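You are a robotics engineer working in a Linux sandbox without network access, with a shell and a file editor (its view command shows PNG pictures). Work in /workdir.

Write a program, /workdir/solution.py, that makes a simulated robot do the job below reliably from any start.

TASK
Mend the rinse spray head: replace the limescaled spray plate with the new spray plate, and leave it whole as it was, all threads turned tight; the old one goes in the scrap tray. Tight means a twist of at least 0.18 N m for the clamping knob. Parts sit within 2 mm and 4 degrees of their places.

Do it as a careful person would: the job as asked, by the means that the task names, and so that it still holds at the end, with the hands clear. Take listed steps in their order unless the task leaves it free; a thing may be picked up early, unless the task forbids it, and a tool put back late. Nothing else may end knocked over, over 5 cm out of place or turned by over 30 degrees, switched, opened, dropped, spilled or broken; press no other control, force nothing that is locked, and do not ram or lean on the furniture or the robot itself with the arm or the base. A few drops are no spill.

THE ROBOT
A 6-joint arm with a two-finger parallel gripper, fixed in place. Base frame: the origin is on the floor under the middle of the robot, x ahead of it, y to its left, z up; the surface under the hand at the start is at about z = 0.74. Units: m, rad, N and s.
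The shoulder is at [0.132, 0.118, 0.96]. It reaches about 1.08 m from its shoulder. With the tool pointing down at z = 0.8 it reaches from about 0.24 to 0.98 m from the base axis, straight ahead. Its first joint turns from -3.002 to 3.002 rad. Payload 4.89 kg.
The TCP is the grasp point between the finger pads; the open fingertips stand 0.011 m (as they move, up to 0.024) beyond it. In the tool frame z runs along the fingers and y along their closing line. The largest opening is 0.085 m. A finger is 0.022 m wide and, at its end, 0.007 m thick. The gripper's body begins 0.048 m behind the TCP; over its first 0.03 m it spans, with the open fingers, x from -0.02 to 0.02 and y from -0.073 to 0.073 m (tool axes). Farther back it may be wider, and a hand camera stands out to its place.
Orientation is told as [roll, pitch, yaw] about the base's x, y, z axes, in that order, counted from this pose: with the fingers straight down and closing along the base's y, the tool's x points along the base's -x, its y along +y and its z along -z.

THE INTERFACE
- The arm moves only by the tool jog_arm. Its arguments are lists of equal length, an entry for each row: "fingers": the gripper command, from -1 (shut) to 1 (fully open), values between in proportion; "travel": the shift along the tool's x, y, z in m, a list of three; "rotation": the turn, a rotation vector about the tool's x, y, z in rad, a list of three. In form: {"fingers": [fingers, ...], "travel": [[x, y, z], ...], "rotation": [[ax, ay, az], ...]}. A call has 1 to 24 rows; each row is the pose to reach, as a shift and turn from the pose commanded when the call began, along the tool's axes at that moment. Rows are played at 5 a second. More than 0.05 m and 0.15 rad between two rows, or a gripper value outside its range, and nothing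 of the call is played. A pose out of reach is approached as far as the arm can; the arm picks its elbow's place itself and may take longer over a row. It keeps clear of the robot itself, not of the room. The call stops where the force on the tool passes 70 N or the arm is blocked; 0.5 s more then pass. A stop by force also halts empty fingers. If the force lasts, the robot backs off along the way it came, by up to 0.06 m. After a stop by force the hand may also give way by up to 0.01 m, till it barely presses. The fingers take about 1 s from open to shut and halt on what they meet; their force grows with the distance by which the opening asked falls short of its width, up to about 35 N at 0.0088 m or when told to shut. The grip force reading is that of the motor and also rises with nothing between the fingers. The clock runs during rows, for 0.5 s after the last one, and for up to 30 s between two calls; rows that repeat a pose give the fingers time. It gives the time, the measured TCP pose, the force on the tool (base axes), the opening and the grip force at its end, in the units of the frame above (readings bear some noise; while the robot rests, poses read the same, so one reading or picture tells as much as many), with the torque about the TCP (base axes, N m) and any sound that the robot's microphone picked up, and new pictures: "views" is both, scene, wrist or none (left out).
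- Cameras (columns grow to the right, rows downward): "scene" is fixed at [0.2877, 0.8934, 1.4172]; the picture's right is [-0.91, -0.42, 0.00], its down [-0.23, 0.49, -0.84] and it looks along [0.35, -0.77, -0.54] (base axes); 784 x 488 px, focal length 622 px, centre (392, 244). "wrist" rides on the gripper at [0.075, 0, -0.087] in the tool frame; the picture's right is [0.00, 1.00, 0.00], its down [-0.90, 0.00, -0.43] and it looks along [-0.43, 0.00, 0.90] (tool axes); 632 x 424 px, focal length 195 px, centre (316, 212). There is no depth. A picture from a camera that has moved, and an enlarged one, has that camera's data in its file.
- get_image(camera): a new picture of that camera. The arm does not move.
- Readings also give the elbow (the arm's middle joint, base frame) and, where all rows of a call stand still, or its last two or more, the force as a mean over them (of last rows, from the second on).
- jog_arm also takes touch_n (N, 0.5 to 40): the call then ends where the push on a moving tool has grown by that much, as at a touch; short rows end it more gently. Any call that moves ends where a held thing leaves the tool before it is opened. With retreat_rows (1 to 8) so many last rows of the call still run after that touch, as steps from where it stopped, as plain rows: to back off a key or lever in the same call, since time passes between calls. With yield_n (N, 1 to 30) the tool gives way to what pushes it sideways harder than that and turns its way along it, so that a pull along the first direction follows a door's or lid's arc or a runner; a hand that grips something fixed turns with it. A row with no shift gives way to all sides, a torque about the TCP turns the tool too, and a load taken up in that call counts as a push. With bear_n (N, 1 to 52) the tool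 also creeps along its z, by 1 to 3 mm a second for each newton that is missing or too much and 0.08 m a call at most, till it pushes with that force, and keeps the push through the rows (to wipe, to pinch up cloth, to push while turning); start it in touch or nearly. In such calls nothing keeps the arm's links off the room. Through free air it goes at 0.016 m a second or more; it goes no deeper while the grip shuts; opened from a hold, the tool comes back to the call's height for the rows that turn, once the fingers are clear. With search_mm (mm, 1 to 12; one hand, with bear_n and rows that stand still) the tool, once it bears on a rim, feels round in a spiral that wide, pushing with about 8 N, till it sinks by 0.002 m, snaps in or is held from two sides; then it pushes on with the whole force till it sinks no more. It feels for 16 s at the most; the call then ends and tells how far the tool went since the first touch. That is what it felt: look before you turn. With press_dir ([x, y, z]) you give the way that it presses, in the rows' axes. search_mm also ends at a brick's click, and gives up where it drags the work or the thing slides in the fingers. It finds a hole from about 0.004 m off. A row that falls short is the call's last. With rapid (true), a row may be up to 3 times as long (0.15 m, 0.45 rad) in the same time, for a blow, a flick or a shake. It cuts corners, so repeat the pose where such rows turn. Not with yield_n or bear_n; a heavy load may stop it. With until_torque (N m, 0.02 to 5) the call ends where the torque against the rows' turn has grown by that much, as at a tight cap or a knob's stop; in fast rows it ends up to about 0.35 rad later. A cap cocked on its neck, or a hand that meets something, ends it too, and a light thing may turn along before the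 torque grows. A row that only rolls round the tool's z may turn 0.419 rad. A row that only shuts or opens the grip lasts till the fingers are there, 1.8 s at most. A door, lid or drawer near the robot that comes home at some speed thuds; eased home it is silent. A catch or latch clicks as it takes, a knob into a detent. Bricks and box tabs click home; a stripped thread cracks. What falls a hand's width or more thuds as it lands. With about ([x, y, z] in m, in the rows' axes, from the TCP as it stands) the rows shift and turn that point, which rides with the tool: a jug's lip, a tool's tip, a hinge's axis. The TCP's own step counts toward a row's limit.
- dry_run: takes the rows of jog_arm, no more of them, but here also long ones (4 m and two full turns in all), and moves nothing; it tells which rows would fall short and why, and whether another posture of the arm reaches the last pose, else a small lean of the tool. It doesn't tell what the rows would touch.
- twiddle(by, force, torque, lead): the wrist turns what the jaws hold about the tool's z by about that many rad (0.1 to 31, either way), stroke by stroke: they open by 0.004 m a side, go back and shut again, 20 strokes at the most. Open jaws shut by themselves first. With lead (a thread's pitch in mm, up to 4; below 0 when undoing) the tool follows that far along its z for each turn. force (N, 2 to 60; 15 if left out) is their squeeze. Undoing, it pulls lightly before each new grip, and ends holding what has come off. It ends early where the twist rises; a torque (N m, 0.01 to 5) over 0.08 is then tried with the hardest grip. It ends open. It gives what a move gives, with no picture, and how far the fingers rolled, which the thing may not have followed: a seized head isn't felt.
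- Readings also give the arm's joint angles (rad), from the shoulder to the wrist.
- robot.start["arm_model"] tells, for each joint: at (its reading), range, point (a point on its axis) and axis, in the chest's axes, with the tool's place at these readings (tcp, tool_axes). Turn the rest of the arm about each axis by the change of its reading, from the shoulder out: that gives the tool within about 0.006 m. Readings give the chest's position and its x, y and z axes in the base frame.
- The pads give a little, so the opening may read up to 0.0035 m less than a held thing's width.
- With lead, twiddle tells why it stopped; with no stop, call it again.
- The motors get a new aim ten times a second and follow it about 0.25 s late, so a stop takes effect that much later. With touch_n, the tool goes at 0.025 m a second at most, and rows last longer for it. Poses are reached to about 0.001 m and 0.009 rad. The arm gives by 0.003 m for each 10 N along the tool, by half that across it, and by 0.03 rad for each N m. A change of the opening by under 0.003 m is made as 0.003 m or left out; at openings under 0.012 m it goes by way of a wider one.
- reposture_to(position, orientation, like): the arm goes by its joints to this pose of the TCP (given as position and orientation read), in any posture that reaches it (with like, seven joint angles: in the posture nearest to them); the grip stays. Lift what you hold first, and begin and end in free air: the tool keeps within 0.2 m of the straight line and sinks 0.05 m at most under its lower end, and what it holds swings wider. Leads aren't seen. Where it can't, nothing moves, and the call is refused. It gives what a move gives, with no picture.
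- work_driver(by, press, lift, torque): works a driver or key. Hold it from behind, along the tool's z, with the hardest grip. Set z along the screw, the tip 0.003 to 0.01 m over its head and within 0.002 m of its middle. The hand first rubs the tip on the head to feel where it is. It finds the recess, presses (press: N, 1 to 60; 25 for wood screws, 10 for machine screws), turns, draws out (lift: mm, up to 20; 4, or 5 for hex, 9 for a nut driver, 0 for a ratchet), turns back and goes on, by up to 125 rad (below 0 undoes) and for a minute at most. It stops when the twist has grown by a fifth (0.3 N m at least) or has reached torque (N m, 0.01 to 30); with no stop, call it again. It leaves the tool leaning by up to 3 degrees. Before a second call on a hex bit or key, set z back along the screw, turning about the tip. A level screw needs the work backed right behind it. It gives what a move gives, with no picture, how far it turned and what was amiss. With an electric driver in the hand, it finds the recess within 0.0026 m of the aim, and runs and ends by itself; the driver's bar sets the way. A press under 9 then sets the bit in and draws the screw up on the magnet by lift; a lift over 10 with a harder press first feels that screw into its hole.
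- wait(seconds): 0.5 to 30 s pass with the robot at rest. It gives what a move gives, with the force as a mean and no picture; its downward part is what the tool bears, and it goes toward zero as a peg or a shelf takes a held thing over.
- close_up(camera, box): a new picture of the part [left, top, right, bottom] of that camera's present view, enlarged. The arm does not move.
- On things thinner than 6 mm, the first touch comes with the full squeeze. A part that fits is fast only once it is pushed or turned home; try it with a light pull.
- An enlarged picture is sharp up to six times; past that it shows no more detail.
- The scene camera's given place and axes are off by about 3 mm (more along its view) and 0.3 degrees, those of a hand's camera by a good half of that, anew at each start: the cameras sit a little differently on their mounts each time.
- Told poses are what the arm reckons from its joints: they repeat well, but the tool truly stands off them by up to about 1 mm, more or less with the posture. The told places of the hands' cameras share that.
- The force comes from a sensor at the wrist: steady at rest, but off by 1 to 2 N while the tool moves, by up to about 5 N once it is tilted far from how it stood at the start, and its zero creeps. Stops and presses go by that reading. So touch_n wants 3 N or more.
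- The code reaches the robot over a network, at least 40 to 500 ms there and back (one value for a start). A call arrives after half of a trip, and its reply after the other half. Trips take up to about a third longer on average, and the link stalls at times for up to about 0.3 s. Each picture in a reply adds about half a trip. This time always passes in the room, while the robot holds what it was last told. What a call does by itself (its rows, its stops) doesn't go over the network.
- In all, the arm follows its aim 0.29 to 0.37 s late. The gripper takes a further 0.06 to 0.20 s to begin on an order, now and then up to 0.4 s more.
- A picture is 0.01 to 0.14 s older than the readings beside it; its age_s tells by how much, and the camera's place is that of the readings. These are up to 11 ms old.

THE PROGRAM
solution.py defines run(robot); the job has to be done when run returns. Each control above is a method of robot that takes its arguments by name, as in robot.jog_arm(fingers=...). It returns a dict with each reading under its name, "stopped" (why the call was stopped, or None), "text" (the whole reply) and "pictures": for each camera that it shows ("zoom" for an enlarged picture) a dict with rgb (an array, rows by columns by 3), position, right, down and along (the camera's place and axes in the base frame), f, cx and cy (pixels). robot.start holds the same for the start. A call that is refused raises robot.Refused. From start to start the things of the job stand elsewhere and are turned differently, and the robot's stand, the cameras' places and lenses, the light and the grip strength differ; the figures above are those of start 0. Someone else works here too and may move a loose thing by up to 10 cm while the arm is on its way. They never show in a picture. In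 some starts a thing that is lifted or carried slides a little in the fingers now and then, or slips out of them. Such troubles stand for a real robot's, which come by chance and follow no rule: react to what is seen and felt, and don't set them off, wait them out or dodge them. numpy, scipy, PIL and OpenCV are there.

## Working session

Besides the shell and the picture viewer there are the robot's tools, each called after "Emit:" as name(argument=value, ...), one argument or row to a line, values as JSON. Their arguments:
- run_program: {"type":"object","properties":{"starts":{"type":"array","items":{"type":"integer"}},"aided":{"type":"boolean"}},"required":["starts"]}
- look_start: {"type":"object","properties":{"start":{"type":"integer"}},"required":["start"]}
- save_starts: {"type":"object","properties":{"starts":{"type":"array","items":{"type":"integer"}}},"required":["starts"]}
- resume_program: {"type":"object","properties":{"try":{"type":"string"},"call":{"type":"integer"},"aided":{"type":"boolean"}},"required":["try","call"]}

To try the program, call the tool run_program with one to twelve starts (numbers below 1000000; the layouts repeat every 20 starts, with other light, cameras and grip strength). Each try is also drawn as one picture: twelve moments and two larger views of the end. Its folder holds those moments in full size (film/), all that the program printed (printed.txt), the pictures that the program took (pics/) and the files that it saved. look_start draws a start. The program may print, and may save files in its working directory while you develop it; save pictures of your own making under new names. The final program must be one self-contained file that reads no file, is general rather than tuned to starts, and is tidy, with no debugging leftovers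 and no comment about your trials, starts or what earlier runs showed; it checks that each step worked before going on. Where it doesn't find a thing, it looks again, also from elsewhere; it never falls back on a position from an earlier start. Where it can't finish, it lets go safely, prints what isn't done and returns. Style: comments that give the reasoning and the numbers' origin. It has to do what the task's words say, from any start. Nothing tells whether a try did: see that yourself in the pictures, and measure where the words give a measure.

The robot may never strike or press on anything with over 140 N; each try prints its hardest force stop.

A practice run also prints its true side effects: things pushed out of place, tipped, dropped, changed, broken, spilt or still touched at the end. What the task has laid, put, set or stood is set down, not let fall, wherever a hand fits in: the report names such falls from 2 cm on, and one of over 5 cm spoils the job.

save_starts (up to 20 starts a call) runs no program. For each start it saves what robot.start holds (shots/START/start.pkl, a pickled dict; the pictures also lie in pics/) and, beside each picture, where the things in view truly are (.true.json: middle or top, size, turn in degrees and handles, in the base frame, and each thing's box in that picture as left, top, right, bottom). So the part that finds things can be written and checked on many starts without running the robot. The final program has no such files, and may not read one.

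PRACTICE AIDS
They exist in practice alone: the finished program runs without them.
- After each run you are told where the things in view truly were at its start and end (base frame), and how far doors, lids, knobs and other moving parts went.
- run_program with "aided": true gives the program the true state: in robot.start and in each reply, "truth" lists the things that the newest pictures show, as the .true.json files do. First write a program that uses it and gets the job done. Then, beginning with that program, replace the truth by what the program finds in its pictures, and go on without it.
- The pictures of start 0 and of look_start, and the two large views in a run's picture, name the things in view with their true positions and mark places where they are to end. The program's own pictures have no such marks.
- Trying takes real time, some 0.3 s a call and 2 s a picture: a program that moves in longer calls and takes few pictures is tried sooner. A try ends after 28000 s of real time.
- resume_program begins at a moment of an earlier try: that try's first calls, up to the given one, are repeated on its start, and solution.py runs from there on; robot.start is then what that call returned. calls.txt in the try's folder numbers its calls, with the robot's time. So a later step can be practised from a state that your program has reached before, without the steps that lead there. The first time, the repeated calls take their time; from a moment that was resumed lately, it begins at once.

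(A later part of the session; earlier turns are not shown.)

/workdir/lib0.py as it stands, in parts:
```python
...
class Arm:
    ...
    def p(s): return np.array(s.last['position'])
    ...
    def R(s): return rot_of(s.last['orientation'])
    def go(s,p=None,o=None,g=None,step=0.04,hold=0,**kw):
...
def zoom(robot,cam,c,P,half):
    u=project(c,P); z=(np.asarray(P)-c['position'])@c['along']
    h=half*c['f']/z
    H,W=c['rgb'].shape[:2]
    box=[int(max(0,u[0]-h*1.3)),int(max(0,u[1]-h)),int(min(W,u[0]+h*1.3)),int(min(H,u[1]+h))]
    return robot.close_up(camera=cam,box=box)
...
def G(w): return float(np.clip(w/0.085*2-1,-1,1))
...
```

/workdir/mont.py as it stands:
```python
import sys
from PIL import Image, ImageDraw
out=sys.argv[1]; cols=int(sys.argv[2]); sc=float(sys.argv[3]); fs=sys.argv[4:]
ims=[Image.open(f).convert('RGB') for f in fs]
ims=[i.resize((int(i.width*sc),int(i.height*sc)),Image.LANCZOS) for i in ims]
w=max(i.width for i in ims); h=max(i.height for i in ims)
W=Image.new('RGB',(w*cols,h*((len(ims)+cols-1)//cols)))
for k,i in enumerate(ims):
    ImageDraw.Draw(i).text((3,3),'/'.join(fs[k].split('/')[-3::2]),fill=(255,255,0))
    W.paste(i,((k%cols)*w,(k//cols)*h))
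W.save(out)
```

View /workdir/my/m.png

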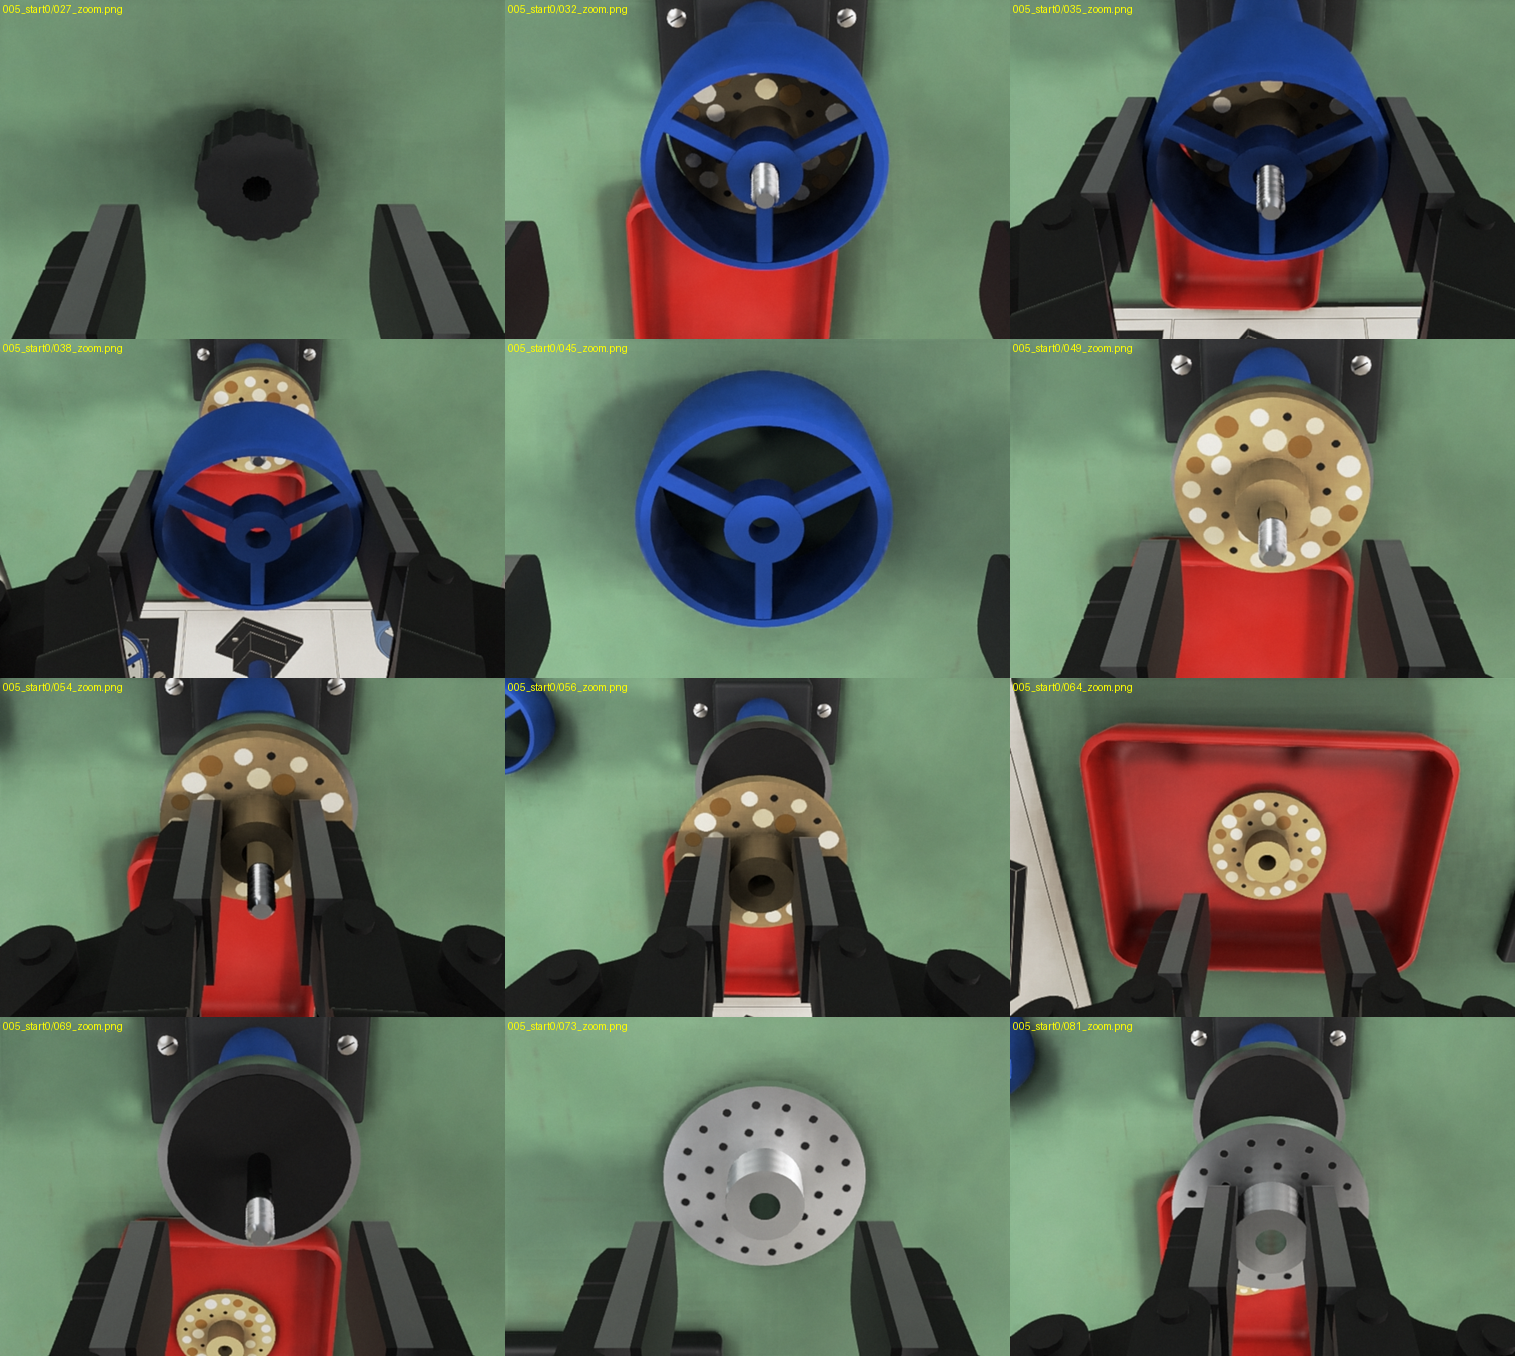

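View /workdir/my/m2.png

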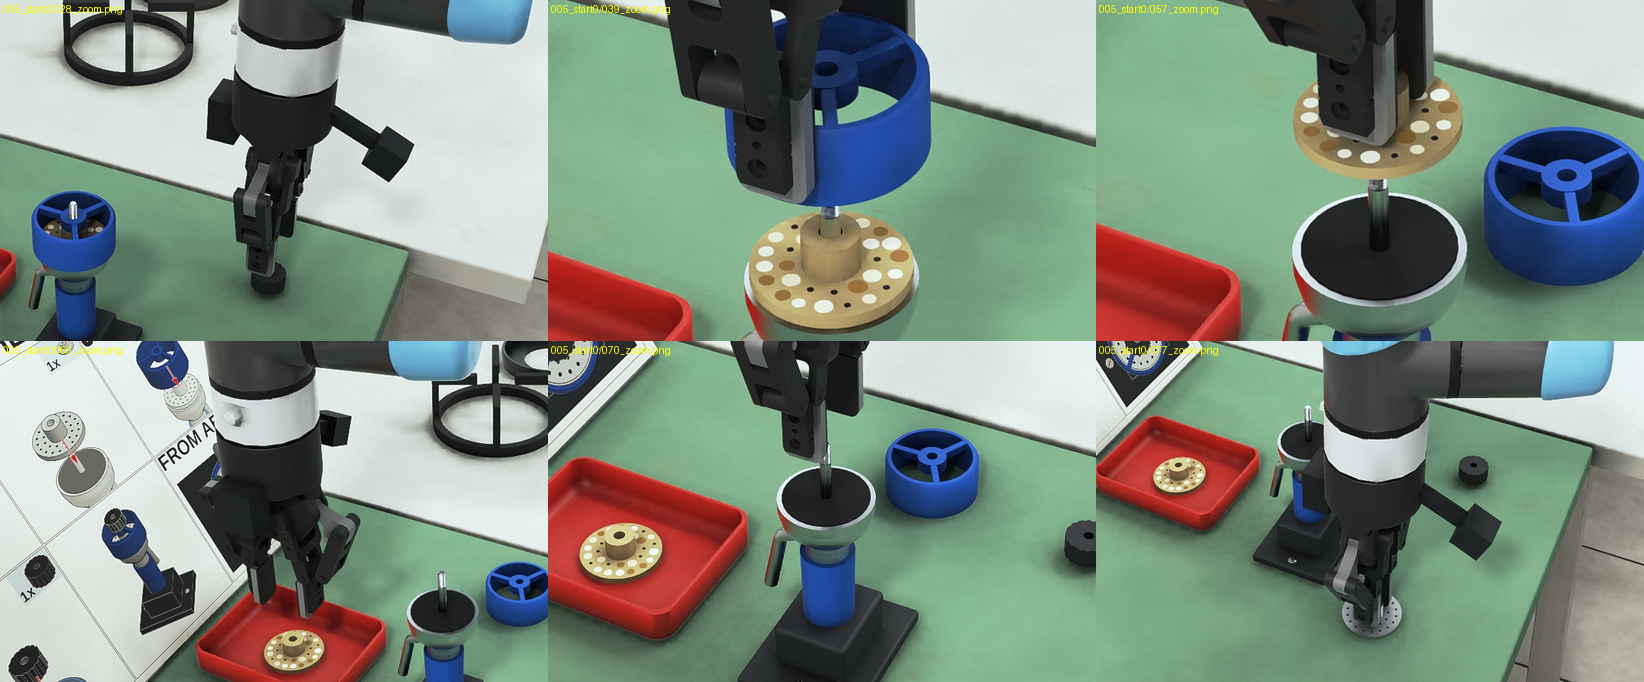

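```bash
cd /workdir; tail -1 runs/005_start0/calls.txt; cat lib0.py > solution.py; cat >> solution.py <<'EOF'
def run(robot):
    a=Arm(robot); a.g=-1
    H=np.array([0.595,0.305,0.866])
    sc=dict(position=np.array([0.2877, 0.8934, 1.4172]),right=np.array([-0.9078, -0.4194, 0.0]),down=np.array([-0.2257, 0.4885, -0.8428]),along=np.array([0.3535, -0.7651, -0.5382]),f=622,cx=392,cy=244,rgb=np.zeros((488,784,3)))
    def wz(P,half=0.04):
        c=dict(position=a.p+a.R@[0.075,0,-0.087],right=a.R@[0,1,0],down=a.R@[-0.902,0,-0.431],along=a.R@[-0.431,0,0.902],f=195,cx=316,cy=212,rgb=np.zeros((424,632,3)))
        r=zoom(robot,'wrist',c,P,half)
    def B(tag):
        l=a.last
        k=[(x['name'][:12],x.get('centre'),x['yaw'],x.get('tilt')) for x in l.get('truth',[]) if 'knob' in x['name']]
        print(tag,l['clock'],l['position'],l['orientation'],l['wrist_force'],l['ft_torque'],l['width'],l['joint angles'][-1],l['stopped'],k,[x for x in l['text'].split('\n') if not x.startswith(('clock','posi','orient','wrist','ft_','width','grasp','joint','elbow','chest','mean','stopped'))])
    O=[0,0,0]
    K=np.array([0.49,0.169]); Gd=np.array([0.6,0.15])
    a.go(g=G(0.035),hold=3); a.go([H[0],H[1],0.93],O)
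    a.go([*Gd,0.93],O,g=1); a.go([*Gd,0.766],O); a.go(g=-1,hold=4); B('guard')
    a.go([*Gd,0.93],O); a.go([H[0],H[1],0.93],O); 
    a.go([H[0],H[1],0.87],O,step=0.003,touch_n=5); B('guard down')
    a.go(g=1,hold=3); a.go([H[0],H[1],0.94],O); 
    a.go([*K,0.94],O,g=G(0.045)); a.go([*K,0.77],O); a.go(g=-1,hold=4); B('knob')
    a.go([*K,0.94],O); a.go([H[0],H[1],0.94],O); a.go([H[0],H[1],0.935],[0,0,2.9]); B('over'); wz([H[0],H[1],0.90])
    a.go([H[0],H[1],0.905],step=0.002,touch_n=4,views='wrist'); B('knob down')
    def roll(t,n,**kw):
        a.last=robot.jog_arm(fingers=[a.g]*n,travel=[[0,0,0]]*n,rotation=[[0,0,t*(i+1)/n] for i in range(n)],**kw)
    for i in range(4):
        roll(1.35,4,bear_n=5,views='wrist'); B('roll')
    a.go(a.p+[0,0,0.004],step=0.001,touch_n=5,views='wrist'); B('pull')
    for i in range(8):
        a.go(g=G(0.038),hold=1); B('open')
        roll(-5.4,13); 
        a.go([H[0],H[1],a.p[2]-0.0008],[0,0,a.last['orientation'][2]],g=G(0.025),hold=2); B('shut')
        roll(5.4,18,until_torque=0.08,views='wrist'); B('roll')
        if a.last['stopped']: break
EOF
```

```text
70 290.6 s close_up
```

Emit:
resume_program(
  try="005_start0",
  call=69,
  aided=true,
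)

```text
start 0: the program ran to its end; ended at 414 s after 51 calls; force stops 0; side effects: spray nut is still touched; picture: runs/006_start0/film.png
truly, at the start (base frame, m): new spray plate middle [0.511, 0.362, 0.748], turned -74.0 degrees; spray guard middle [0.595, 0.305, 0.866], turned -90.0 degrees; clamping knob middle [0.595, 0.305, 0.887], turned -90.0 degrees; limescaled spray plate middle [0.595, 0.305, 0.863], turned -90.0 degrees; scrap tray top [0.743, 0.29, 0.744], turned 88.0 degrees; small burner cap middle [0.578, -0.21, 0.747], turned -90.0 degrees; large burner head middle [0.578, -0.3, 0.753], turned -20.0 degrees; pan support middle [0.745, -0.12, 0.771], turned -110.0 degrees; spill ring middle [0.745, -0.279, 0.749], turned -90.0 degrees
truly, at the end (base frame, m): new spray plate middle [0.596, 0.305, 0.863], turned -67.0 degrees; spray guard middle [0.595, 0.305, 0.866], turned -90.0 degrees; clamping knob middle [0.595, 0.305, 0.887], turned 46.0 degrees; limescaled spray plate middle [0.743, 0.289, 0.752], turned 0.0 degrees; scrap tray top [0.743, 0.29, 0.744], turned 88.0 degrees; scrap tray middle [0.743, 0.29, 0.752], turned 88.0 degrees; spray head leaflet middle [0.929, 0.309, 0.873], turned -90.0 degrees
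 None [('clamping kno', [0.595, 0.305, 0.891], -131.0, 0)] []
shut 366.7 [0.5948, 0.3056, 0.9124] [-0.006, -0.002, 2.899] [-1.1, 0.8, 2.0] [-0.03, -0.04, 0.02] 0.0281 -2.601 None [('clamping kno', [0.595, 0.305, 0.891], -131.0, 0)] []
roll 371.8 [0.5951, 0.3055, 0.9115] [0.0, 0.0, -2.498] [-0.3, 0.1, 0.0] [0.0, -0.05, 0.05] 0.0281 2.798 None [('clamping kno', [0.595, 0.305, 0.89], -80.0, 0)] []
open 373.2 [0.5951, 0.3055, 0.9116] [0.0, 0.0, -2.498] [-0.3, 0.0, -0.2] [0.01, -0.06, 0.03] 0.038 2.796 None [('clamping kno', [0.595, 0.305, 0.89], -80.0, 0)] []
shut 377.9 [0.5952, 0.3055, 0.9114] [-0.005, 0.003, 2.899] [2.3, 1.6, 2.0] [0.05, -0.09, 0.05] 0.0275 -2.601 None [('clamping kno', [0.595, 0.305, 0.89], -80.0, 0)] []
roll 382.2 [0.5951, 0.3058, 0.9107] [0.002, 0.004, -2.499] [2.3, 1.8, 0.1] [0.02, -0.14, 0.04] 0.0275 2.8 None [('clamping kno', [0.595, 0.305, 0.889], -29.0, 0)] []
open 383.6 [0.5939, 0.3053, 0.9105] [0.002, 0.004, -2.501] [-0.4, -0.2, -0.4] [0.04, -0.08, 0.03] 0.038 2.801 None [('clamping kno', [0.595, 0.305, 0.889], -29.0, 0)] []
shut 388.3 [0.5952, 0.3055, 0.9108] [-0.005, 0.0, 2.906] [2.5, 2.3, 2.1] [-0.08, -0.06, 0.01] 0.0273 -2.608 None [('clamping kno', [0.595, 0.305, 0.889], -29.0, 0)] []
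roll 394.3 [0.5949, 0.3058, 0.9098] [-0.005, 0.002, -2.498] [3.4, 0.7, -0.5] [0.08, 0.0, 0.05] 0.0273 2.794 None [('clamping kno', [0.595, 0.305, 0.888], 21.0, 0)] []
open 395.6 [0.5941, 0.3051, 0.9098] [0.001, 0.0, -2.499] [-0.2, 0.1, -0.4] [-0.02, -0.04, 0.02] 0.0383 2.8 None [('clamping kno', [0.595, 0.305, 0.888], 21.0, 0)] []
shut 400.3 [0.5948, 0.3057, 0.9099] [0.002, 0.0, 2.903] [-1.7, 3.2, 1.8] [-0.01, -0.02, 0.01] 0.0281 -2.602 None [('clamping kno', [0.595, 0.305, 0.888], 21.0, 0)] []
roll 406.3 [0.5948, 0.3055, 0.909] [0.0, -0.002, -2.494] [-2.0, 3.4, -0.1] [-0.06, -0.13, 0.04] 0.0281 2.794 None [('clamping kno', [0.595, 0.305, 0.888], 72.0, 0)] []
open 407.8 [0.5952, 0.3047, 0.909] [0.0, -0.002, -2.495] [-0.4, 0.1, -0.1] [-0.03, -0.08, 0.02] 0.038 2.793 None [('clamping kno', [0.595, 0.305, 0.888], 72.0, 0)] []
shut 413.2 [0.5952, 0.3053, 0.9091] [-0.002, 0.002, 2.902] [-0.7, 0.3, 2.5] [0.0, -0.06, 0.01] 0.0281 -2.604 None [('clamping kno', [0.595, 0.305, 0.888], 72.0, 0)] []
roll 414.4 [0.5951, 0.3051, 0.909] [-0.002, 0.002, 2.435] [0.7, 0.2, -0.3] [-0.01, -0.01, -0.04] 0.0281 -2.136 stopped in row 3: the torque grew by the amount asked; the commanded pose is now the measured one [('clamping kno', [0.595, 0.305, 0.887], 46.0, 0)] []
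```

```bash
cd /workdir; d=$(ls -d runs/* | tail -1); cat $d/printed.txt | cut -c1-330
```

```text
guard 299.2 [0.6004, 0.15, 0.7663] [0.0, 0.002, 0.0] [-0.1, -0.4, -0.2] [0.06, -0.02, 0.03] 0.0589 0.03 None [('clamping kno', [0.49, 0.169, 0.748], -90.0, 0)] []
guard down 307.0 [0.5951, 0.305, 0.8793] [0.0, -0.004, 0.0] [0.2, 0.3, 0.7] [-0.02, 0.0, 0.03] 0.0589 0.3 stopped in row 20: the force on the tool changed by as much as was asked; the commanded pose now lies on the row's line, as far along as the tool got [('clamping kno', [0.49, 0.169, 0.748], -90.0, 0)] []
knob 315.9 [0.4904, 0.1681, 0.7696] [-0.002, -0.002, 0.0] [0.2, -0.2, 0.0] [0.04, 0.02, 0.03] 0.0281 0.079 None [('clamping kno', [0.49, 0.167, 0.749], -90.0, 0)] []
over 324.3 [0.5954, 0.3047, 0.9359] [-0.005, -0.007, 2.899] [-0.5, 0.0, -0.6] [0.0, -0.07, 0.02] 0.0281 -2.604 None [('clamping kno', [0.596, 0.304, 0.915], 76.0, 1)] []
knob down 327.3 [0.5954, 0.305, 0.9182] [-0.005, -0.008, 2.899] [-1.0, 0.4, 0.1] [0.07, -0.07, 0.04] 0.0281 -2.604 stopped in row 12: the force on the tool changed by as much as was asked; the commanded pose now lies on the row's line, as far along as the tool got [('clamping kno', [0.596, 0.304, 0.897], 76.0, 1)] []
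roll 328.9 [0.595, 0.306, 0.9147] [0.001, -0.007, 1.553] [-0.6, 3.0, -0.2] [0.02, 0.07, 0.05] 0.0281 -1.255 None [('clamping kno', [0.595, 0.305, 0.893], -1.0, 0)] []
roll 330.5 [0.5957, 0.3057, 0.9144] [0.005, -0.001, 0.201] [1.4, 1.2, 3.2] [0.01, -0.11, 0.04] 0.0281 0.096 None [('clamping kno', [0.595, 0.305, 0.893], -78.0, 0)] []
roll 332.2 [0.5952, 0.305, 0.914] [0.002, 0.005, -1.15] [-1.3, 0.3, 5.2] [-0.01, -0.01, 0.06] 0.0281 1.447 None [('clamping kno', [0.595, 0.305, 0.893], -156.0, 0)] []
roll 333.8 [0.5943, 0.3052, 0.9138] [-0.004, 0.002, -2.501] [-1.5, 0.8, 4.7] [-0.03, 0.03, 0.05] 0.0281 2.8 None [('clamping kno', [0.595, 0.305, 0.893], 127.0, 0)] []
pull 335.9 [0.5943, 0.3052, 0.9138] [-0.004, 0.002, -2.499] [-0.8, 0.0, -1.0] [-0.04, -0.03, -0.01] 0.0281 2.796 stopped in row 5: the force on the tool changed by as much as was asked; the commanded pose now lies on the row's line, as far along as the tool got [('clamping kno', [0.595, 0.305, 0.893], 127.0, 0)] []
open 337.5 [0.5943, 0.3052, 0.9138] [-0.004, 0.002, -2.499] [0.1, 0.3, -0.1] [-0.04, 0.0, 0.02] 0.038 2.796 None [('clamping kno', [0.595, 0.305, 0.893], 127.0, 0)] []
shut 342.2 [0.5954, 0.3055, 0.9133] [-0.005, 0.002, 2.901] [-0.5, 3.0, 0.4] [-0.03, -0.06, 0.02] 0.0275 -2.602 None [('clamping kno', [0.595, 0.305, 0.893], 127.0, 0)] []
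roll 347.5 [0.595, 0.3055, 0.9125] [-0.004, 0.005, -2.494] [0.1, 3.1, -0.2] [-0.03, -0.11, 0.04] 0.0275 2.791 None [('clamping kno', [0.595, 0.305, 0.892], 176.0, 0)] []
open 348.9 [0.5956, 0.3047, 0.9132] [-0.004, 0.005, -2.497] [-0.3, -0.4, 0.0] [0.06, -0.06, 0.01] 0.0377 2.793 None [('clamping kno', [0.595, 0.305, 0.892], 176.0, 0)] []
shut 353.6 [0.5948, 0.3057, 0.913] [-0.004, 0.002, 2.906] [-1.2, 2.4, 2.2] [0.08, -0.02, -0.02] 0.0275 -2.608 None [('clamping kno', [0.595, 0.305, 0.892], 177.0, 0)] []
roll 360.3 [0.5951, 0.3056, 0.9121] [-0.004, 0.005, -2.498] [2.5, 1.9, -0.2] [-0.02, -0.21, 0.04] 0.0273 2.794 None [('clamping kno', [0.595, 0.305, 0.891], -131.0, 0)] []
open 361.9 [0.594, 0.3051, 0.9121] [-0.004, 0.005, -2.499] [-0.5, 0.3, -0.6] [-0.03, -0.1, 0.02] 0.0383 2.796 None [('clamping kno', [0.595, 0.305, 0.891], -131.0, 0)] []
shut 366.7 [0.5948, 0.3056, 0.9124] [-0.006, -0.002, 2.899] [-1.1, 0.8, 2.0] [-0.03, -0.04, 0.02] 0.0281 -2.601 None [('clamping kno', [0.595, 0.305, 0.891], -131.0, 0)] []
roll 371.8 [0.5951, 0.3055, 0.9115] [0.0, 0.0, -2.498] [-0.3, 0.1, 0.0] [0.0, -0.05, 0.05] 0.0281 2.798 None [('clamping kno', [0.595, 0.305, 0.89], -80.0, 0)] []
open 373.2 [0.5951, 0.3055, 0.9116] [0.0, 0.0, -2.498] [-0.3, 0.0, -0.2] [0.01, -0.06, 0.03] 0.038 2.796 None [('clamping kno', [0.595, 0.305, 0.89], -80.0, 0)] []
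shut 377.9 [0.5952, 0.3055, 0.9114] [-0.005, 0.003, 2.899] [2.3, 1.6, 2.0] [0.05, -0.09, 0.05] 0.0275 -2.601 None [('clamping kno', [0.595, 0.305, 0.89], -80.0, 0)] []
roll 382.2 [0.5951, 0.3058, 0.9107] [0.002, 0.004, -2.499] [2.3, 1.8, 0.1] [0.02, -0.14, 0.04] 0.0275 2.8 None [('clamping kno', [0.595, 0.305, 0.889], -29.0, 0)] []
open 383.6 [0.5939, 0.3053, 0.9105] [0.002, 0.004, -2.501] [-0.4, -0.2, -0.4] [0.04, -0.08, 0.03] 0.038 2.801 None [('clamping kno', [0.595, 0.305, 0.889], -29.0, 0)] []
shut 388.3 [0.5952, 0.3055, 0.9108] [-0.005, 0.0, 2.906] [2.5, 2.3, 2.1] [-0.08, -0.06, 0.01] 0.0273 -2.608 None [('clamping kno', [0.595, 0.305, 0.889], -29.0, 0)] []
roll 394.3 [0.5949, 0.3058, 0.9098] [-0.005, 0.002, -2.498] [3.4, 0.7, -0.5] [0.08, 0.0, 0.05] 0.0273 2.794 None [('clamping kno', [0.595, 0.305, 0.888], 21.0, 0)] []
open 395.6 [0.5941, 0.3051, 0.9098] [0.001, 0.0, -2.499] [-0.2, 0.1, -0.4] [-0.02, -0.04, 0.02] 0.0383 2.8 None [('clamping kno', [0.595, 0.305, 0.888], 21.0, 0)] []
shut 400.3 [0.5948, 0.3057, 0.9099] [0.002, 0.0, 2.903] [-1.7, 3.2, 1.8] [-0.01, -0.02, 0.01] 0.0281 -2.602 None [('clamping kno', [0.595, 0.305, 0.888], 21.0, 0)] []
roll 406.3 [0.5948, 0.3055, 0.909] [0.0, -0.002, -2.494] [-2.0, 3.4, -0.1] [-0.06, -0.13, 0.04] 0.0281 2.794 None [('clamping kno', [0.595, 0.305, 0.888], 72.0, 0)] []
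open 407.8 [0.5952, 0.3047, 0.909] [0.0, -0.002, -2.495] [-0.4, 0.1, -0.1] [-0.03, -0.08, 0.02] 0.038 2.793 None [('clamping kno', [0.595, 0.305, 0.888], 72.0, 0)] []
shut 413.2 [0.5952, 0.3053, 0.9091] [-0.002, 0.002, 2.902] [-0.7, 0.3, 2.5] [0.0, -0.06, 0.01] 0.0281 -2.604 None [('clamping kno', [0.595, 0.305, 0.888], 72.0, 0)] []
roll 414.4 [0.5951, 0.3051, 0.909] [-0.002, 0.002, 2.435] [0.7, 0.2, -0.3] [-0.01, -0.01, -0.04] 0.0281 -2.136 stopped in row 3: the torque grew by the amount asked; the commanded pose is now the measured one [('clamping kno', [0.595, 0.305, 0.887], 46.0, 0)] []
```

```bash
cd /workdir; tail -1 runs/006_start0/calls.txt; cat >> lib0.py <<'EOF'
def B(a,tag,name='knob'):
    l=a.last
    k=[(x['name'][:5],x.get('centre'),x['yaw'],x.get('tilt')) for x in l.get('truth',[]) if name in x['name']]
    print(tag,l['clock'],l['position'],l['orientation'],l['wrist_force'],l['ft_torque'],l['width'],l['joint angles'][-1],l['stopped'],k,[x for x in l['text'].split('\n') if not x.startswith(('clock','posi','orient','wrist','ft_','width','grasp','joint','elbow','chest','mean','stopped'))])
EOF
cat lib0.py > solution.py; cat >> solution.py <<'EOF'
def run(robot):
    a=Arm(robot); a.g=-1
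    def roll(t,n,**kw):
        a.last=robot.jog_arm(fingers=[a.g]*n,travel=[[0,0,0]]*n,rotation=[[0,0,t*(i+1)/n] for i in range(n)],**kw)
    a.last=robot.wait(seconds=1); B(a,'w')
    for i in range(30):
        roll(0.05,1); B(a,'r')
EOF
```

```text
120 414.4 s jog_arm
```

Emit:
resume_program(
  try="006_start0",
  call=120,
  aided=true,
)

```text
start 0: the program ran to its end; ended at 445 s after 31 calls; force stops 0; side effects: spray nut is still touched; picture: runs/007_start0/film.png
truly, at the start (base frame, m): new spray plate middle [0.511, 0.362, 0.748], turned -74.0 degrees; spray guard middle [0.595, 0.305, 0.866], turned -90.0 degrees; clamping knob middle [0.595, 0.305, 0.887], turned -90.0 degrees; limescaled spray plate middle [0.595, 0.305, 0.863], turned -90.0 degrees; scrap tray top [0.743, 0.29, 0.744], turned 88.0 degrees; small burner cap middle [0.578, -0.21, 0.747], turned -90.0 degrees; large burner head middle [0.578, -0.3, 0.753], turned -20.0 degrees; pan support middle [0.745, -0.12, 0.771], turned -110.0 degrees; spill ring middle [0.745, -0.279, 0.749], turned -90.0 degrees
truly, at the end (base frame, m): new spray plate middle [0.596, 0.305, 0.863], turned -67.0 degrees; spray guard middle [0.595, 0.305, 0.866], turned -91.0 degrees; clamping knob middle [0.595, 0.305, 0.887], turned -1.0 degrees; limescaled spray plate middle [0.743, 0.289, 0.752], turned 0.0 degrees; scrap tray top [0.743, 0.29, 0.744], turned 88.0 degrees; scrap tray middle [0.743, 0.29, 0.752], turned 88.0 degrees; spray head leaflet middle [0.929, 0.309, 0.873], turned -90.0 degrees
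 [0.595, 0.305, 0.887], 10.0, 0)] []
r 430.9 [0.5951, 0.3052, 0.9089] [0.0, 0.0, 1.716] [0.0, -0.1, 0.3] [0.02, 0.01, 0.3] 0.0281 -1.415 None [('clamp', [0.595, 0.305, 0.887], 10.0, 0)] []
r 431.8 [0.5951, 0.3053, 0.9089] [0.0, 0.0, 1.665] [-1.1, -0.3, 0.4] [0.04, -0.13, 0.22] 0.0281 -1.365 None [('clamp', [0.595, 0.305, 0.887], 10.0, 0)] []
r 432.7 [0.595, 0.3053, 0.9089] [0.0, 0.0, 1.609] [0.0, -0.2, -0.6] [0.02, 0.03, 0.21] 0.0275 -1.311 None [('clamp', [0.595, 0.305, 0.887], 9.0, 0)] []
r 433.7 [0.595, 0.3053, 0.9089] [0.0, 0.0, 1.559] [-1.2, 0.0, 0.7] [-0.03, -0.1, 0.16] 0.0275 -1.26 None [('clamp', [0.595, 0.305, 0.887], 9.0, 0)] []
r 434.6 [0.595, 0.3053, 0.9089] [0.0, 0.0, 1.509] [-0.4, 0.4, 0.0] [-0.05, -0.07, 0.19] 0.0273 -1.211 None [('clamp', [0.595, 0.305, 0.887], 9.0, 0)] []
r 435.6 [0.595, 0.3053, 0.9089] [0.0, 0.0, 1.462] [0.0, 0.5, -0.7] [-0.04, -0.09, 0.3] 0.0267 -1.164 None [('clamp', [0.595, 0.305, 0.887], 9.0, 0)] []
r 436.5 [0.595, 0.3054, 0.9089] [0.0, 0.0, 1.419] [0.4, 0.2, -0.4] [0.01, -0.11, 0.37] 0.0273 -1.121 None [('clamp', [0.595, 0.305, 0.887], 8.0, 0)] []
r 437.4 [0.595, 0.3054, 0.9089] [0.0, 0.0, 1.365] [0.1, 0.0, -0.9] [0.07, -0.02, 0.4] 0.0273 -1.065 None [('clamp', [0.595, 0.305, 0.887], 6.0, 0)] []
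r 438.4 [0.595, 0.3055, 0.9089] [0.0, 0.0, 1.321] [0.2, -0.6, -0.5] [0.14, 0.0, 0.4] 0.0273 -1.021 None [('clamp', [0.595, 0.305, 0.887], 4.0, 0)] []
r 439.3 [0.595, 0.3055, 0.9089] [0.0, -0.002, 1.27] [-0.1, -0.5, -0.4] [0.04, -0.06, 0.46] 0.0275 -0.97 None [('clamp', [0.595, 0.305, 0.887], 2.0, 0)] []
r 440.2 [0.595, 0.3056, 0.9089] [0.0, -0.002, 1.216] [0.0, -0.1, -0.5] [0.02, -0.02, 0.46] 0.0275 -0.918 None [('clamp', [0.595, 0.305, 0.887], 0.0, 0)] []
r 441.2 [0.595, 0.3056, 0.9089] [0.0, -0.002, 1.168] [0.1, -0.2, -0.9] [0.02, -0.02, 0.42] 0.0275 -0.869 None [('clamp', [0.595, 0.305, 0.887], 0.0, 0)] []
r 442.1 [0.595, 0.3056, 0.9089] [0.0, -0.002, 1.121] [-0.4, -0.1, -0.4] [-0.01, -0.11, 0.4] 0.0281 -0.82 None [('clamp', [0.595, 0.305, 0.887], -1.0, 0)] []
r 443.1 [0.595, 0.3056, 0.9088] [0.0, -0.002, 1.065] [0.0, 0.1, -0.5] [0.02, -0.02, 0.36] 0.0281 -0.764 None [('clamp', [0.595, 0.305, 0.887], -1.0, 0)] []
r 444.0 [0.595, 0.3057, 0.9088] [0.0, -0.002, 1.016] [0.2, -0.1, -0.5] [0.01, -0.01, 0.32] 0.0281 -0.716 None [('clamp', [0.595, 0.305, 0.887], -1.0, 0)] []
r 444.9 [0.595, 0.3057, 0.9088] [0.0, -0.002, 0.966] [-0.1, -0.2, -0.4] [0.03, -0.07, 0.28] 0.0281 -0.667 None [('clamp', [0.595, 0.305, 0.887], -1.0, 0)] []
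```

```bash
cd /workdir; d=$(ls -d runs/* | tail -1); head -12 $d/printed.txt | cut -c1-230
```

```text
w 416.1 [0.5954, 0.3053, 0.909] [-0.002, 0.001, 2.451] [-0.1, -0.1, -0.4] [0.05, -0.03, -0.01] 0.0281 -2.15 None [('clamp', [0.595, 0.305, 0.887], 46.0, 0)] []
r 417.7 [0.5954, 0.3053, 0.909] [-0.001, 0.001, 2.407] [-0.4, 0.0, -0.5] [0.0, -0.07, 0.07] 0.0281 -2.108 None [('clamp', [0.595, 0.305, 0.887], 44.0, 0)] []
r 418.6 [0.5954, 0.3053, 0.909] [-0.001, 0.002, 2.356] [-0.5, 0.3, -0.4] [-0.06, -0.07, 0.1] 0.0281 -2.058 None [('clamp', [0.595, 0.305, 0.887], 41.0, 0)] []
r 419.6 [0.5954, 0.3053, 0.909] [-0.002, 0.0, 2.304] [-0.7, 0.2, -0.7] [-0.04, -0.09, 0.11] 0.0281 -2.004 None [('clamp', [0.595, 0.305, 0.887], 38.0, 0)] []
r 420.5 [0.5953, 0.3053, 0.909] [-0.001, 0.0, 2.255] [-0.3, -0.1, -0.3] [0.01, -0.04, 0.14] 0.0281 -1.957 None [('clamp', [0.595, 0.305, 0.887], 35.0, 0)] []
r 421.4 [0.5953, 0.3053, 0.909] [-0.002, 0.0, 2.21] [-0.7, 0.3, -0.7] [-0.07, -0.12, 0.16] 0.0281 -1.909 None [('clamp', [0.595, 0.305, 0.887], 33.0, 0)] []
r 422.4 [0.5953, 0.3052, 0.909] [-0.002, 0.0, 2.159] [-0.3, 0.2, -0.5] [-0.06, -0.06, 0.18] 0.0281 -1.859 None [('clamp', [0.595, 0.305, 0.887], 30.0, 0)] []
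r 423.3 [0.5953, 0.3052, 0.909] [-0.002, 0.0, 2.11] [-2.2, -0.6, 1.4] [0.0, -0.07, 0.19] 0.0281 -1.81 None [('clamp', [0.595, 0.305, 0.887], 27.0, 0)] []
r 424.3 [0.5953, 0.3052, 0.909] [-0.001, 0.0, 2.059] [-1.0, -0.2, 0.5] [0.0, -0.16, 0.22] 0.0281 -1.761 None [('clamp', [0.595, 0.305, 0.887], 24.0, 0)] []
r 425.2 [0.5952, 0.3052, 0.909] [-0.002, 0.0, 2.011] [0.7, -0.1, -0.3] [-0.02, 0.07, 0.25] 0.0281 -1.712 None [('clamp', [0.595, 0.305, 0.887], 21.0, 0)] []
r 426.1 [0.5952, 0.3052, 0.909] [0.0, 0.0, 1.965] [-1.1, -0.3, -0.1] [-0.01, -0.1, 0.27] 0.0281 -1.665 None [('clamp', [0.595, 0.305, 0.887], 19.0, 0)] []
r 427.1 [0.5952, 0.3052, 0.909] [0.0, 0.0, 1.914] [-0.6, 0.1, -0.4] [-0.1, 0.08, 0.31] 0.0281 -1.616 None [('clamp', [0.595, 0.305, 0.887], 16.0, 0)] []
```

```bash
cd /workdir; python3 mont.py my/m.png 5 0.5 $(for i in $(seq 0 19); do echo shots/$i/pics/000_wrist.png; done)
```

```text
(no output)
```

View /workdir/my/m.png

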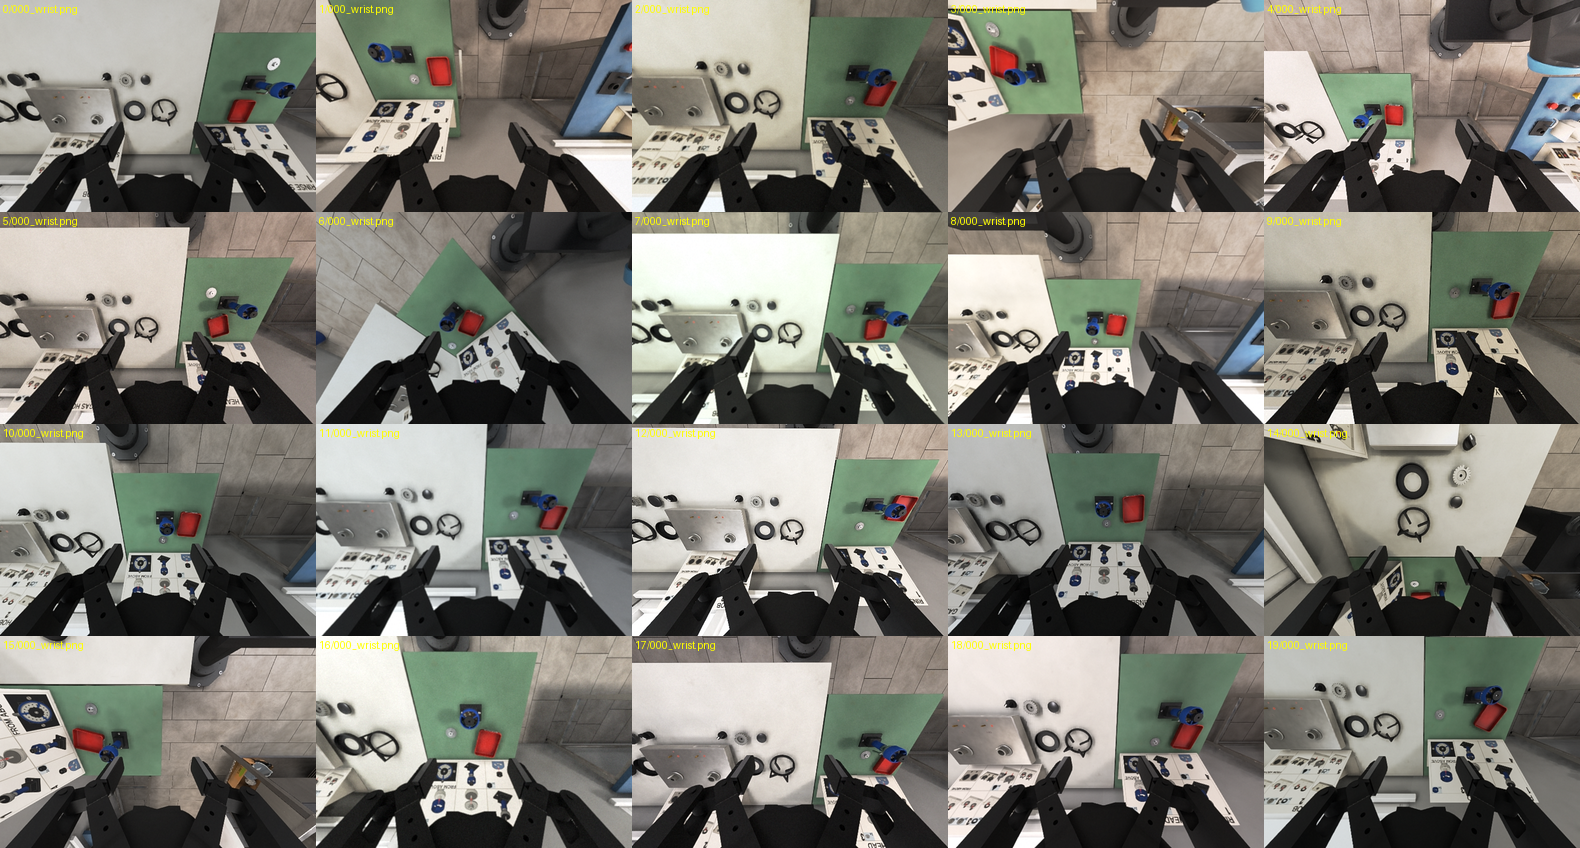

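```bash
cd /workdir; python3 -c "
import pickle, numpy as np
for i in range(20):
    s=pickle.load(open(f'shots/{i}/start.pkl','rb'))
    m=s['arm_model']; p=s['position']
    b=np.arctan2(p[1],p[0]-0.06)-np.arcsin(0.134/np.hypot(p[1],p[0]-0.06))
    print(i,s['joint angles'],round(b,3),s['chest position'],m['point'][0],m['range'][0],m['range'][6],s['width'])
"
cat > geo.py <<'EOF'
import numpy as np, cv2, json
from PIL import Image
def load(f):
    c={k:(np.array(v) if isinstance(v,list) else v) for k,v in json.load(open(f.replace('.png','.json'))).items()}
    c['rgb']=np.array(Image.open(f).convert('RGB')); return c
def project(c,P):
    d=np.asarray(P)-c['position']
    z=d@c['along']
    return np.stack([c['cx']+c['f']*(d@c['right'])/z,c['cy']+c['f']*(d@c['down'])/z],-1)
def ortho(c,ctr,z,half,res):
    n=int(2*half/res); g=(np.arange(n)+.5)*res-half
    X,Y=np.meshgrid(g+ctr[0],g+ctr[1],indexing='ij')
    u=project(c,np.stack([X,Y,np.full_like(X,z)],-1)).astype(np.float32)-0.5
    return cv2.remap(c['rgb'],u[...,0],u[...,1],cv2.INTER_LINEAR)
EOF
python3 -c "
from geo import *
d='runs/005_start0/pics/'
L=[(d+'045_zoom.png',(0.6,0.15),0.766),(d+'073_zoom.png',(0.511,0.362),0.744),(d+'027_zoom.png',(0.49,0.169),0.757),(d+'049_zoom.png',(0.595,0.305),0.859),('runs/002_start0/pics/011_zoom.png',(0.595,0.305),0.879),(d+'069_zoom.png',(0.595,0.305),0.855)]
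ims=[]
for f,c,z in L:
    o=ortho(load(f),c,z,0.035,0.00014).copy()
    o=(255*(o/255.)**0.7).astype(np.uint8)
    for k in range(0,500,50): cv2.line(o,(k,0),(k,6),(255,255,0)); cv2.line(o,(0,k),(6,k),(255,255,0))
    ims.append(o)
Image.fromarray(np.vstack([np.hstack(ims[:3]),np.hstack(ims[3:])])).save('my/m.png')
"
```

```text
0 [-0.545, 0.047, 0.0, 1.559, 1.606, 1.571, -0.545] -0.545 [-0.0, 0.0001, 0.96] [0.06, 0.0, 0.0] [-2.96706, 2.96706] [-3.05433, 3.05433] 0.0853
1 [-0.826, -0.002, 0.0, 1.515, 1.513, 1.571, -0.824] -0.825 [-0.0, 0.0002, 0.96] [0.06, 0.0, 0.0] [-2.96706, 2.96706] [-3.05433, 3.05433] 0.0851
2 [-0.271, -0.012, 0.0, 1.634, 1.625, 1.571, -0.272] -0.27 [-0.0, 0.0001, 0.96] [0.06, 0.0, 0.0] [-2.96706, 2.96706] [-3.05433, 3.05433] 0.0851
3 [-0.934, -0.164, 0.0, 1.702, 1.538, 1.571, -0.932] -0.933 [-0.0, -0.0, 0.9598] [0.06, 0.0, 0.0] [-2.96706, 2.96706] [-3.05433, 3.05433] 0.0851
4 [-1.251, -0.286, 0.0, 1.766, 1.478, 1.571, -1.251] -1.253 [-0.0001, -0.0, 0.9601] [0.06, 0.0, 0.0] [-2.96706, 2.96706] [-3.05433, 3.05433] 0.0853
5 [-0.681, -0.012, 0.0, 1.585, 1.574, 1.571, -0.681] -0.68 [0.0001, 0.0, 0.96] [0.06, 0.0, 0.0] [-2.96706, 2.96706] [-3.05433, 3.05433] 0.0852
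6 [-1.307, -0.119, 0.0, 1.758, 1.639, 1.571, -1.307] -1.307 [-0.0001, 0.0, 0.9601] [0.06, 0.0, 0.0] [-2.96706, 2.96706] [-3.05433, 3.05433] 0.0853
7 [-0.819, -0.155, 0.0, 1.754, 1.599, 1.574, -0.819] -0.821 [0.0001, -0.0001, 0.9602] [0.06, 0.0, 0.0] [-2.96706, 2.96706] [-3.05433, 3.05433] 0.0853
8 [0.564, -0.058, 0.0, 1.595, 1.538, 1.573, 0.565] 0.564 [0.0001, -0.0, 0.96] [0.06, 0.0, 0.0] [-2.96706, 2.96706] [-3.05433, 3.05433] 0.0852
9 [-0.403, -0.021, 0.0, 1.632, 1.611, 1.571, -0.401] -0.404 [-0.0001, 0.0002, 0.96] [0.06, 0.0, 0.0] [-2.96706, 2.96706] [-3.05433, 3.05433] 0.0851
10 [0.372, 0.096, 0.0, 1.497, 1.595, 1.571, 0.37] 0.371 [-0.0, 0.0001, 0.96] [0.06, 0.0, 0.0] [-2.96706, 2.96706] [-3.05433, 3.05433] 0.0852
11 [-0.431, -0.019, 0.0, 1.527, 1.506, 1.571, -0.431] -0.431 [-0.0, -0.0002, 0.9601] [0.06, 0.0, 0.0] [-2.96706, 2.96706] [-3.05433, 3.05433] 0.0853
12 [-0.592, 0.077, 0.0, 1.412, 1.489, 1.571, -0.593] -0.592 [-0.0001, -0.0001, 0.9598] [0.06, 0.0, 0.0] [-2.96706, 2.96706] [-3.05433, 3.05433] 0.0852
13 [0.061, -0.028, 0.0, 1.595, 1.567, 1.573, 0.061] 0.06 [0.0001, -0.0001, 0.9599] [0.06, 0.0, 0.0] [-2.96706, 2.96706] [-3.05433, 3.05433] 0.0852
14 [-2.009, 0.74, 0.0, 0.782, 1.524, 1.571, -2.009] -2.01 [0.0001, -0.0, 0.9599] [0.06, 0.0, 0.0] [-2.96706, 2.96706] [-3.05433, 3.05433] 0.0853
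15 [-1.164, 0.052, 0.0, 1.67, 1.723, 1.571, -1.164] -1.164 [-0.0002, 0.0001, 0.96] [0.06, 0.0, 0.0] [-2.96706, 2.96706] [-3.05433, 3.05433] 0.0851
16 [0.253, 0.136, 0.0, 1.578, 1.714, 1.571, 0.253] 0.254 [-0.0002, 0.0001, 0.96] [0.06, 0.0, 0.0] [-2.96706, 2.96706] [-3.05433, 3.05433] 0.085
17 [-0.557, -0.063, 0.0, 1.792, 1.73, 1.571, -0.557] -0.558 [-0.0001, 0.0, 0.9601] [0.06, 0.0, 0.0] [-2.96706, 2.96706] [-3.05433, 3.05433] 0.0851
18 [-0.234, -0.019, 0.0, 1.681, 1.662, 1.571, -0.234] -0.234 [-0.0001, -0.0001, 0.96] [0.06, 0.0, 0.0] [-2.96706, 2.96706] [-3.05433, 3.05433] 0.0851
19 [-0.131, 0.129, 0.0, 1.398, 1.527, 1.571, -0.131] -0.13 [-0.0, 0.0, 0.96] [0.06, 0.0, 0.0] [-2.96706, 2.96706] [-3.05433, 3.05433] 0.0853
```

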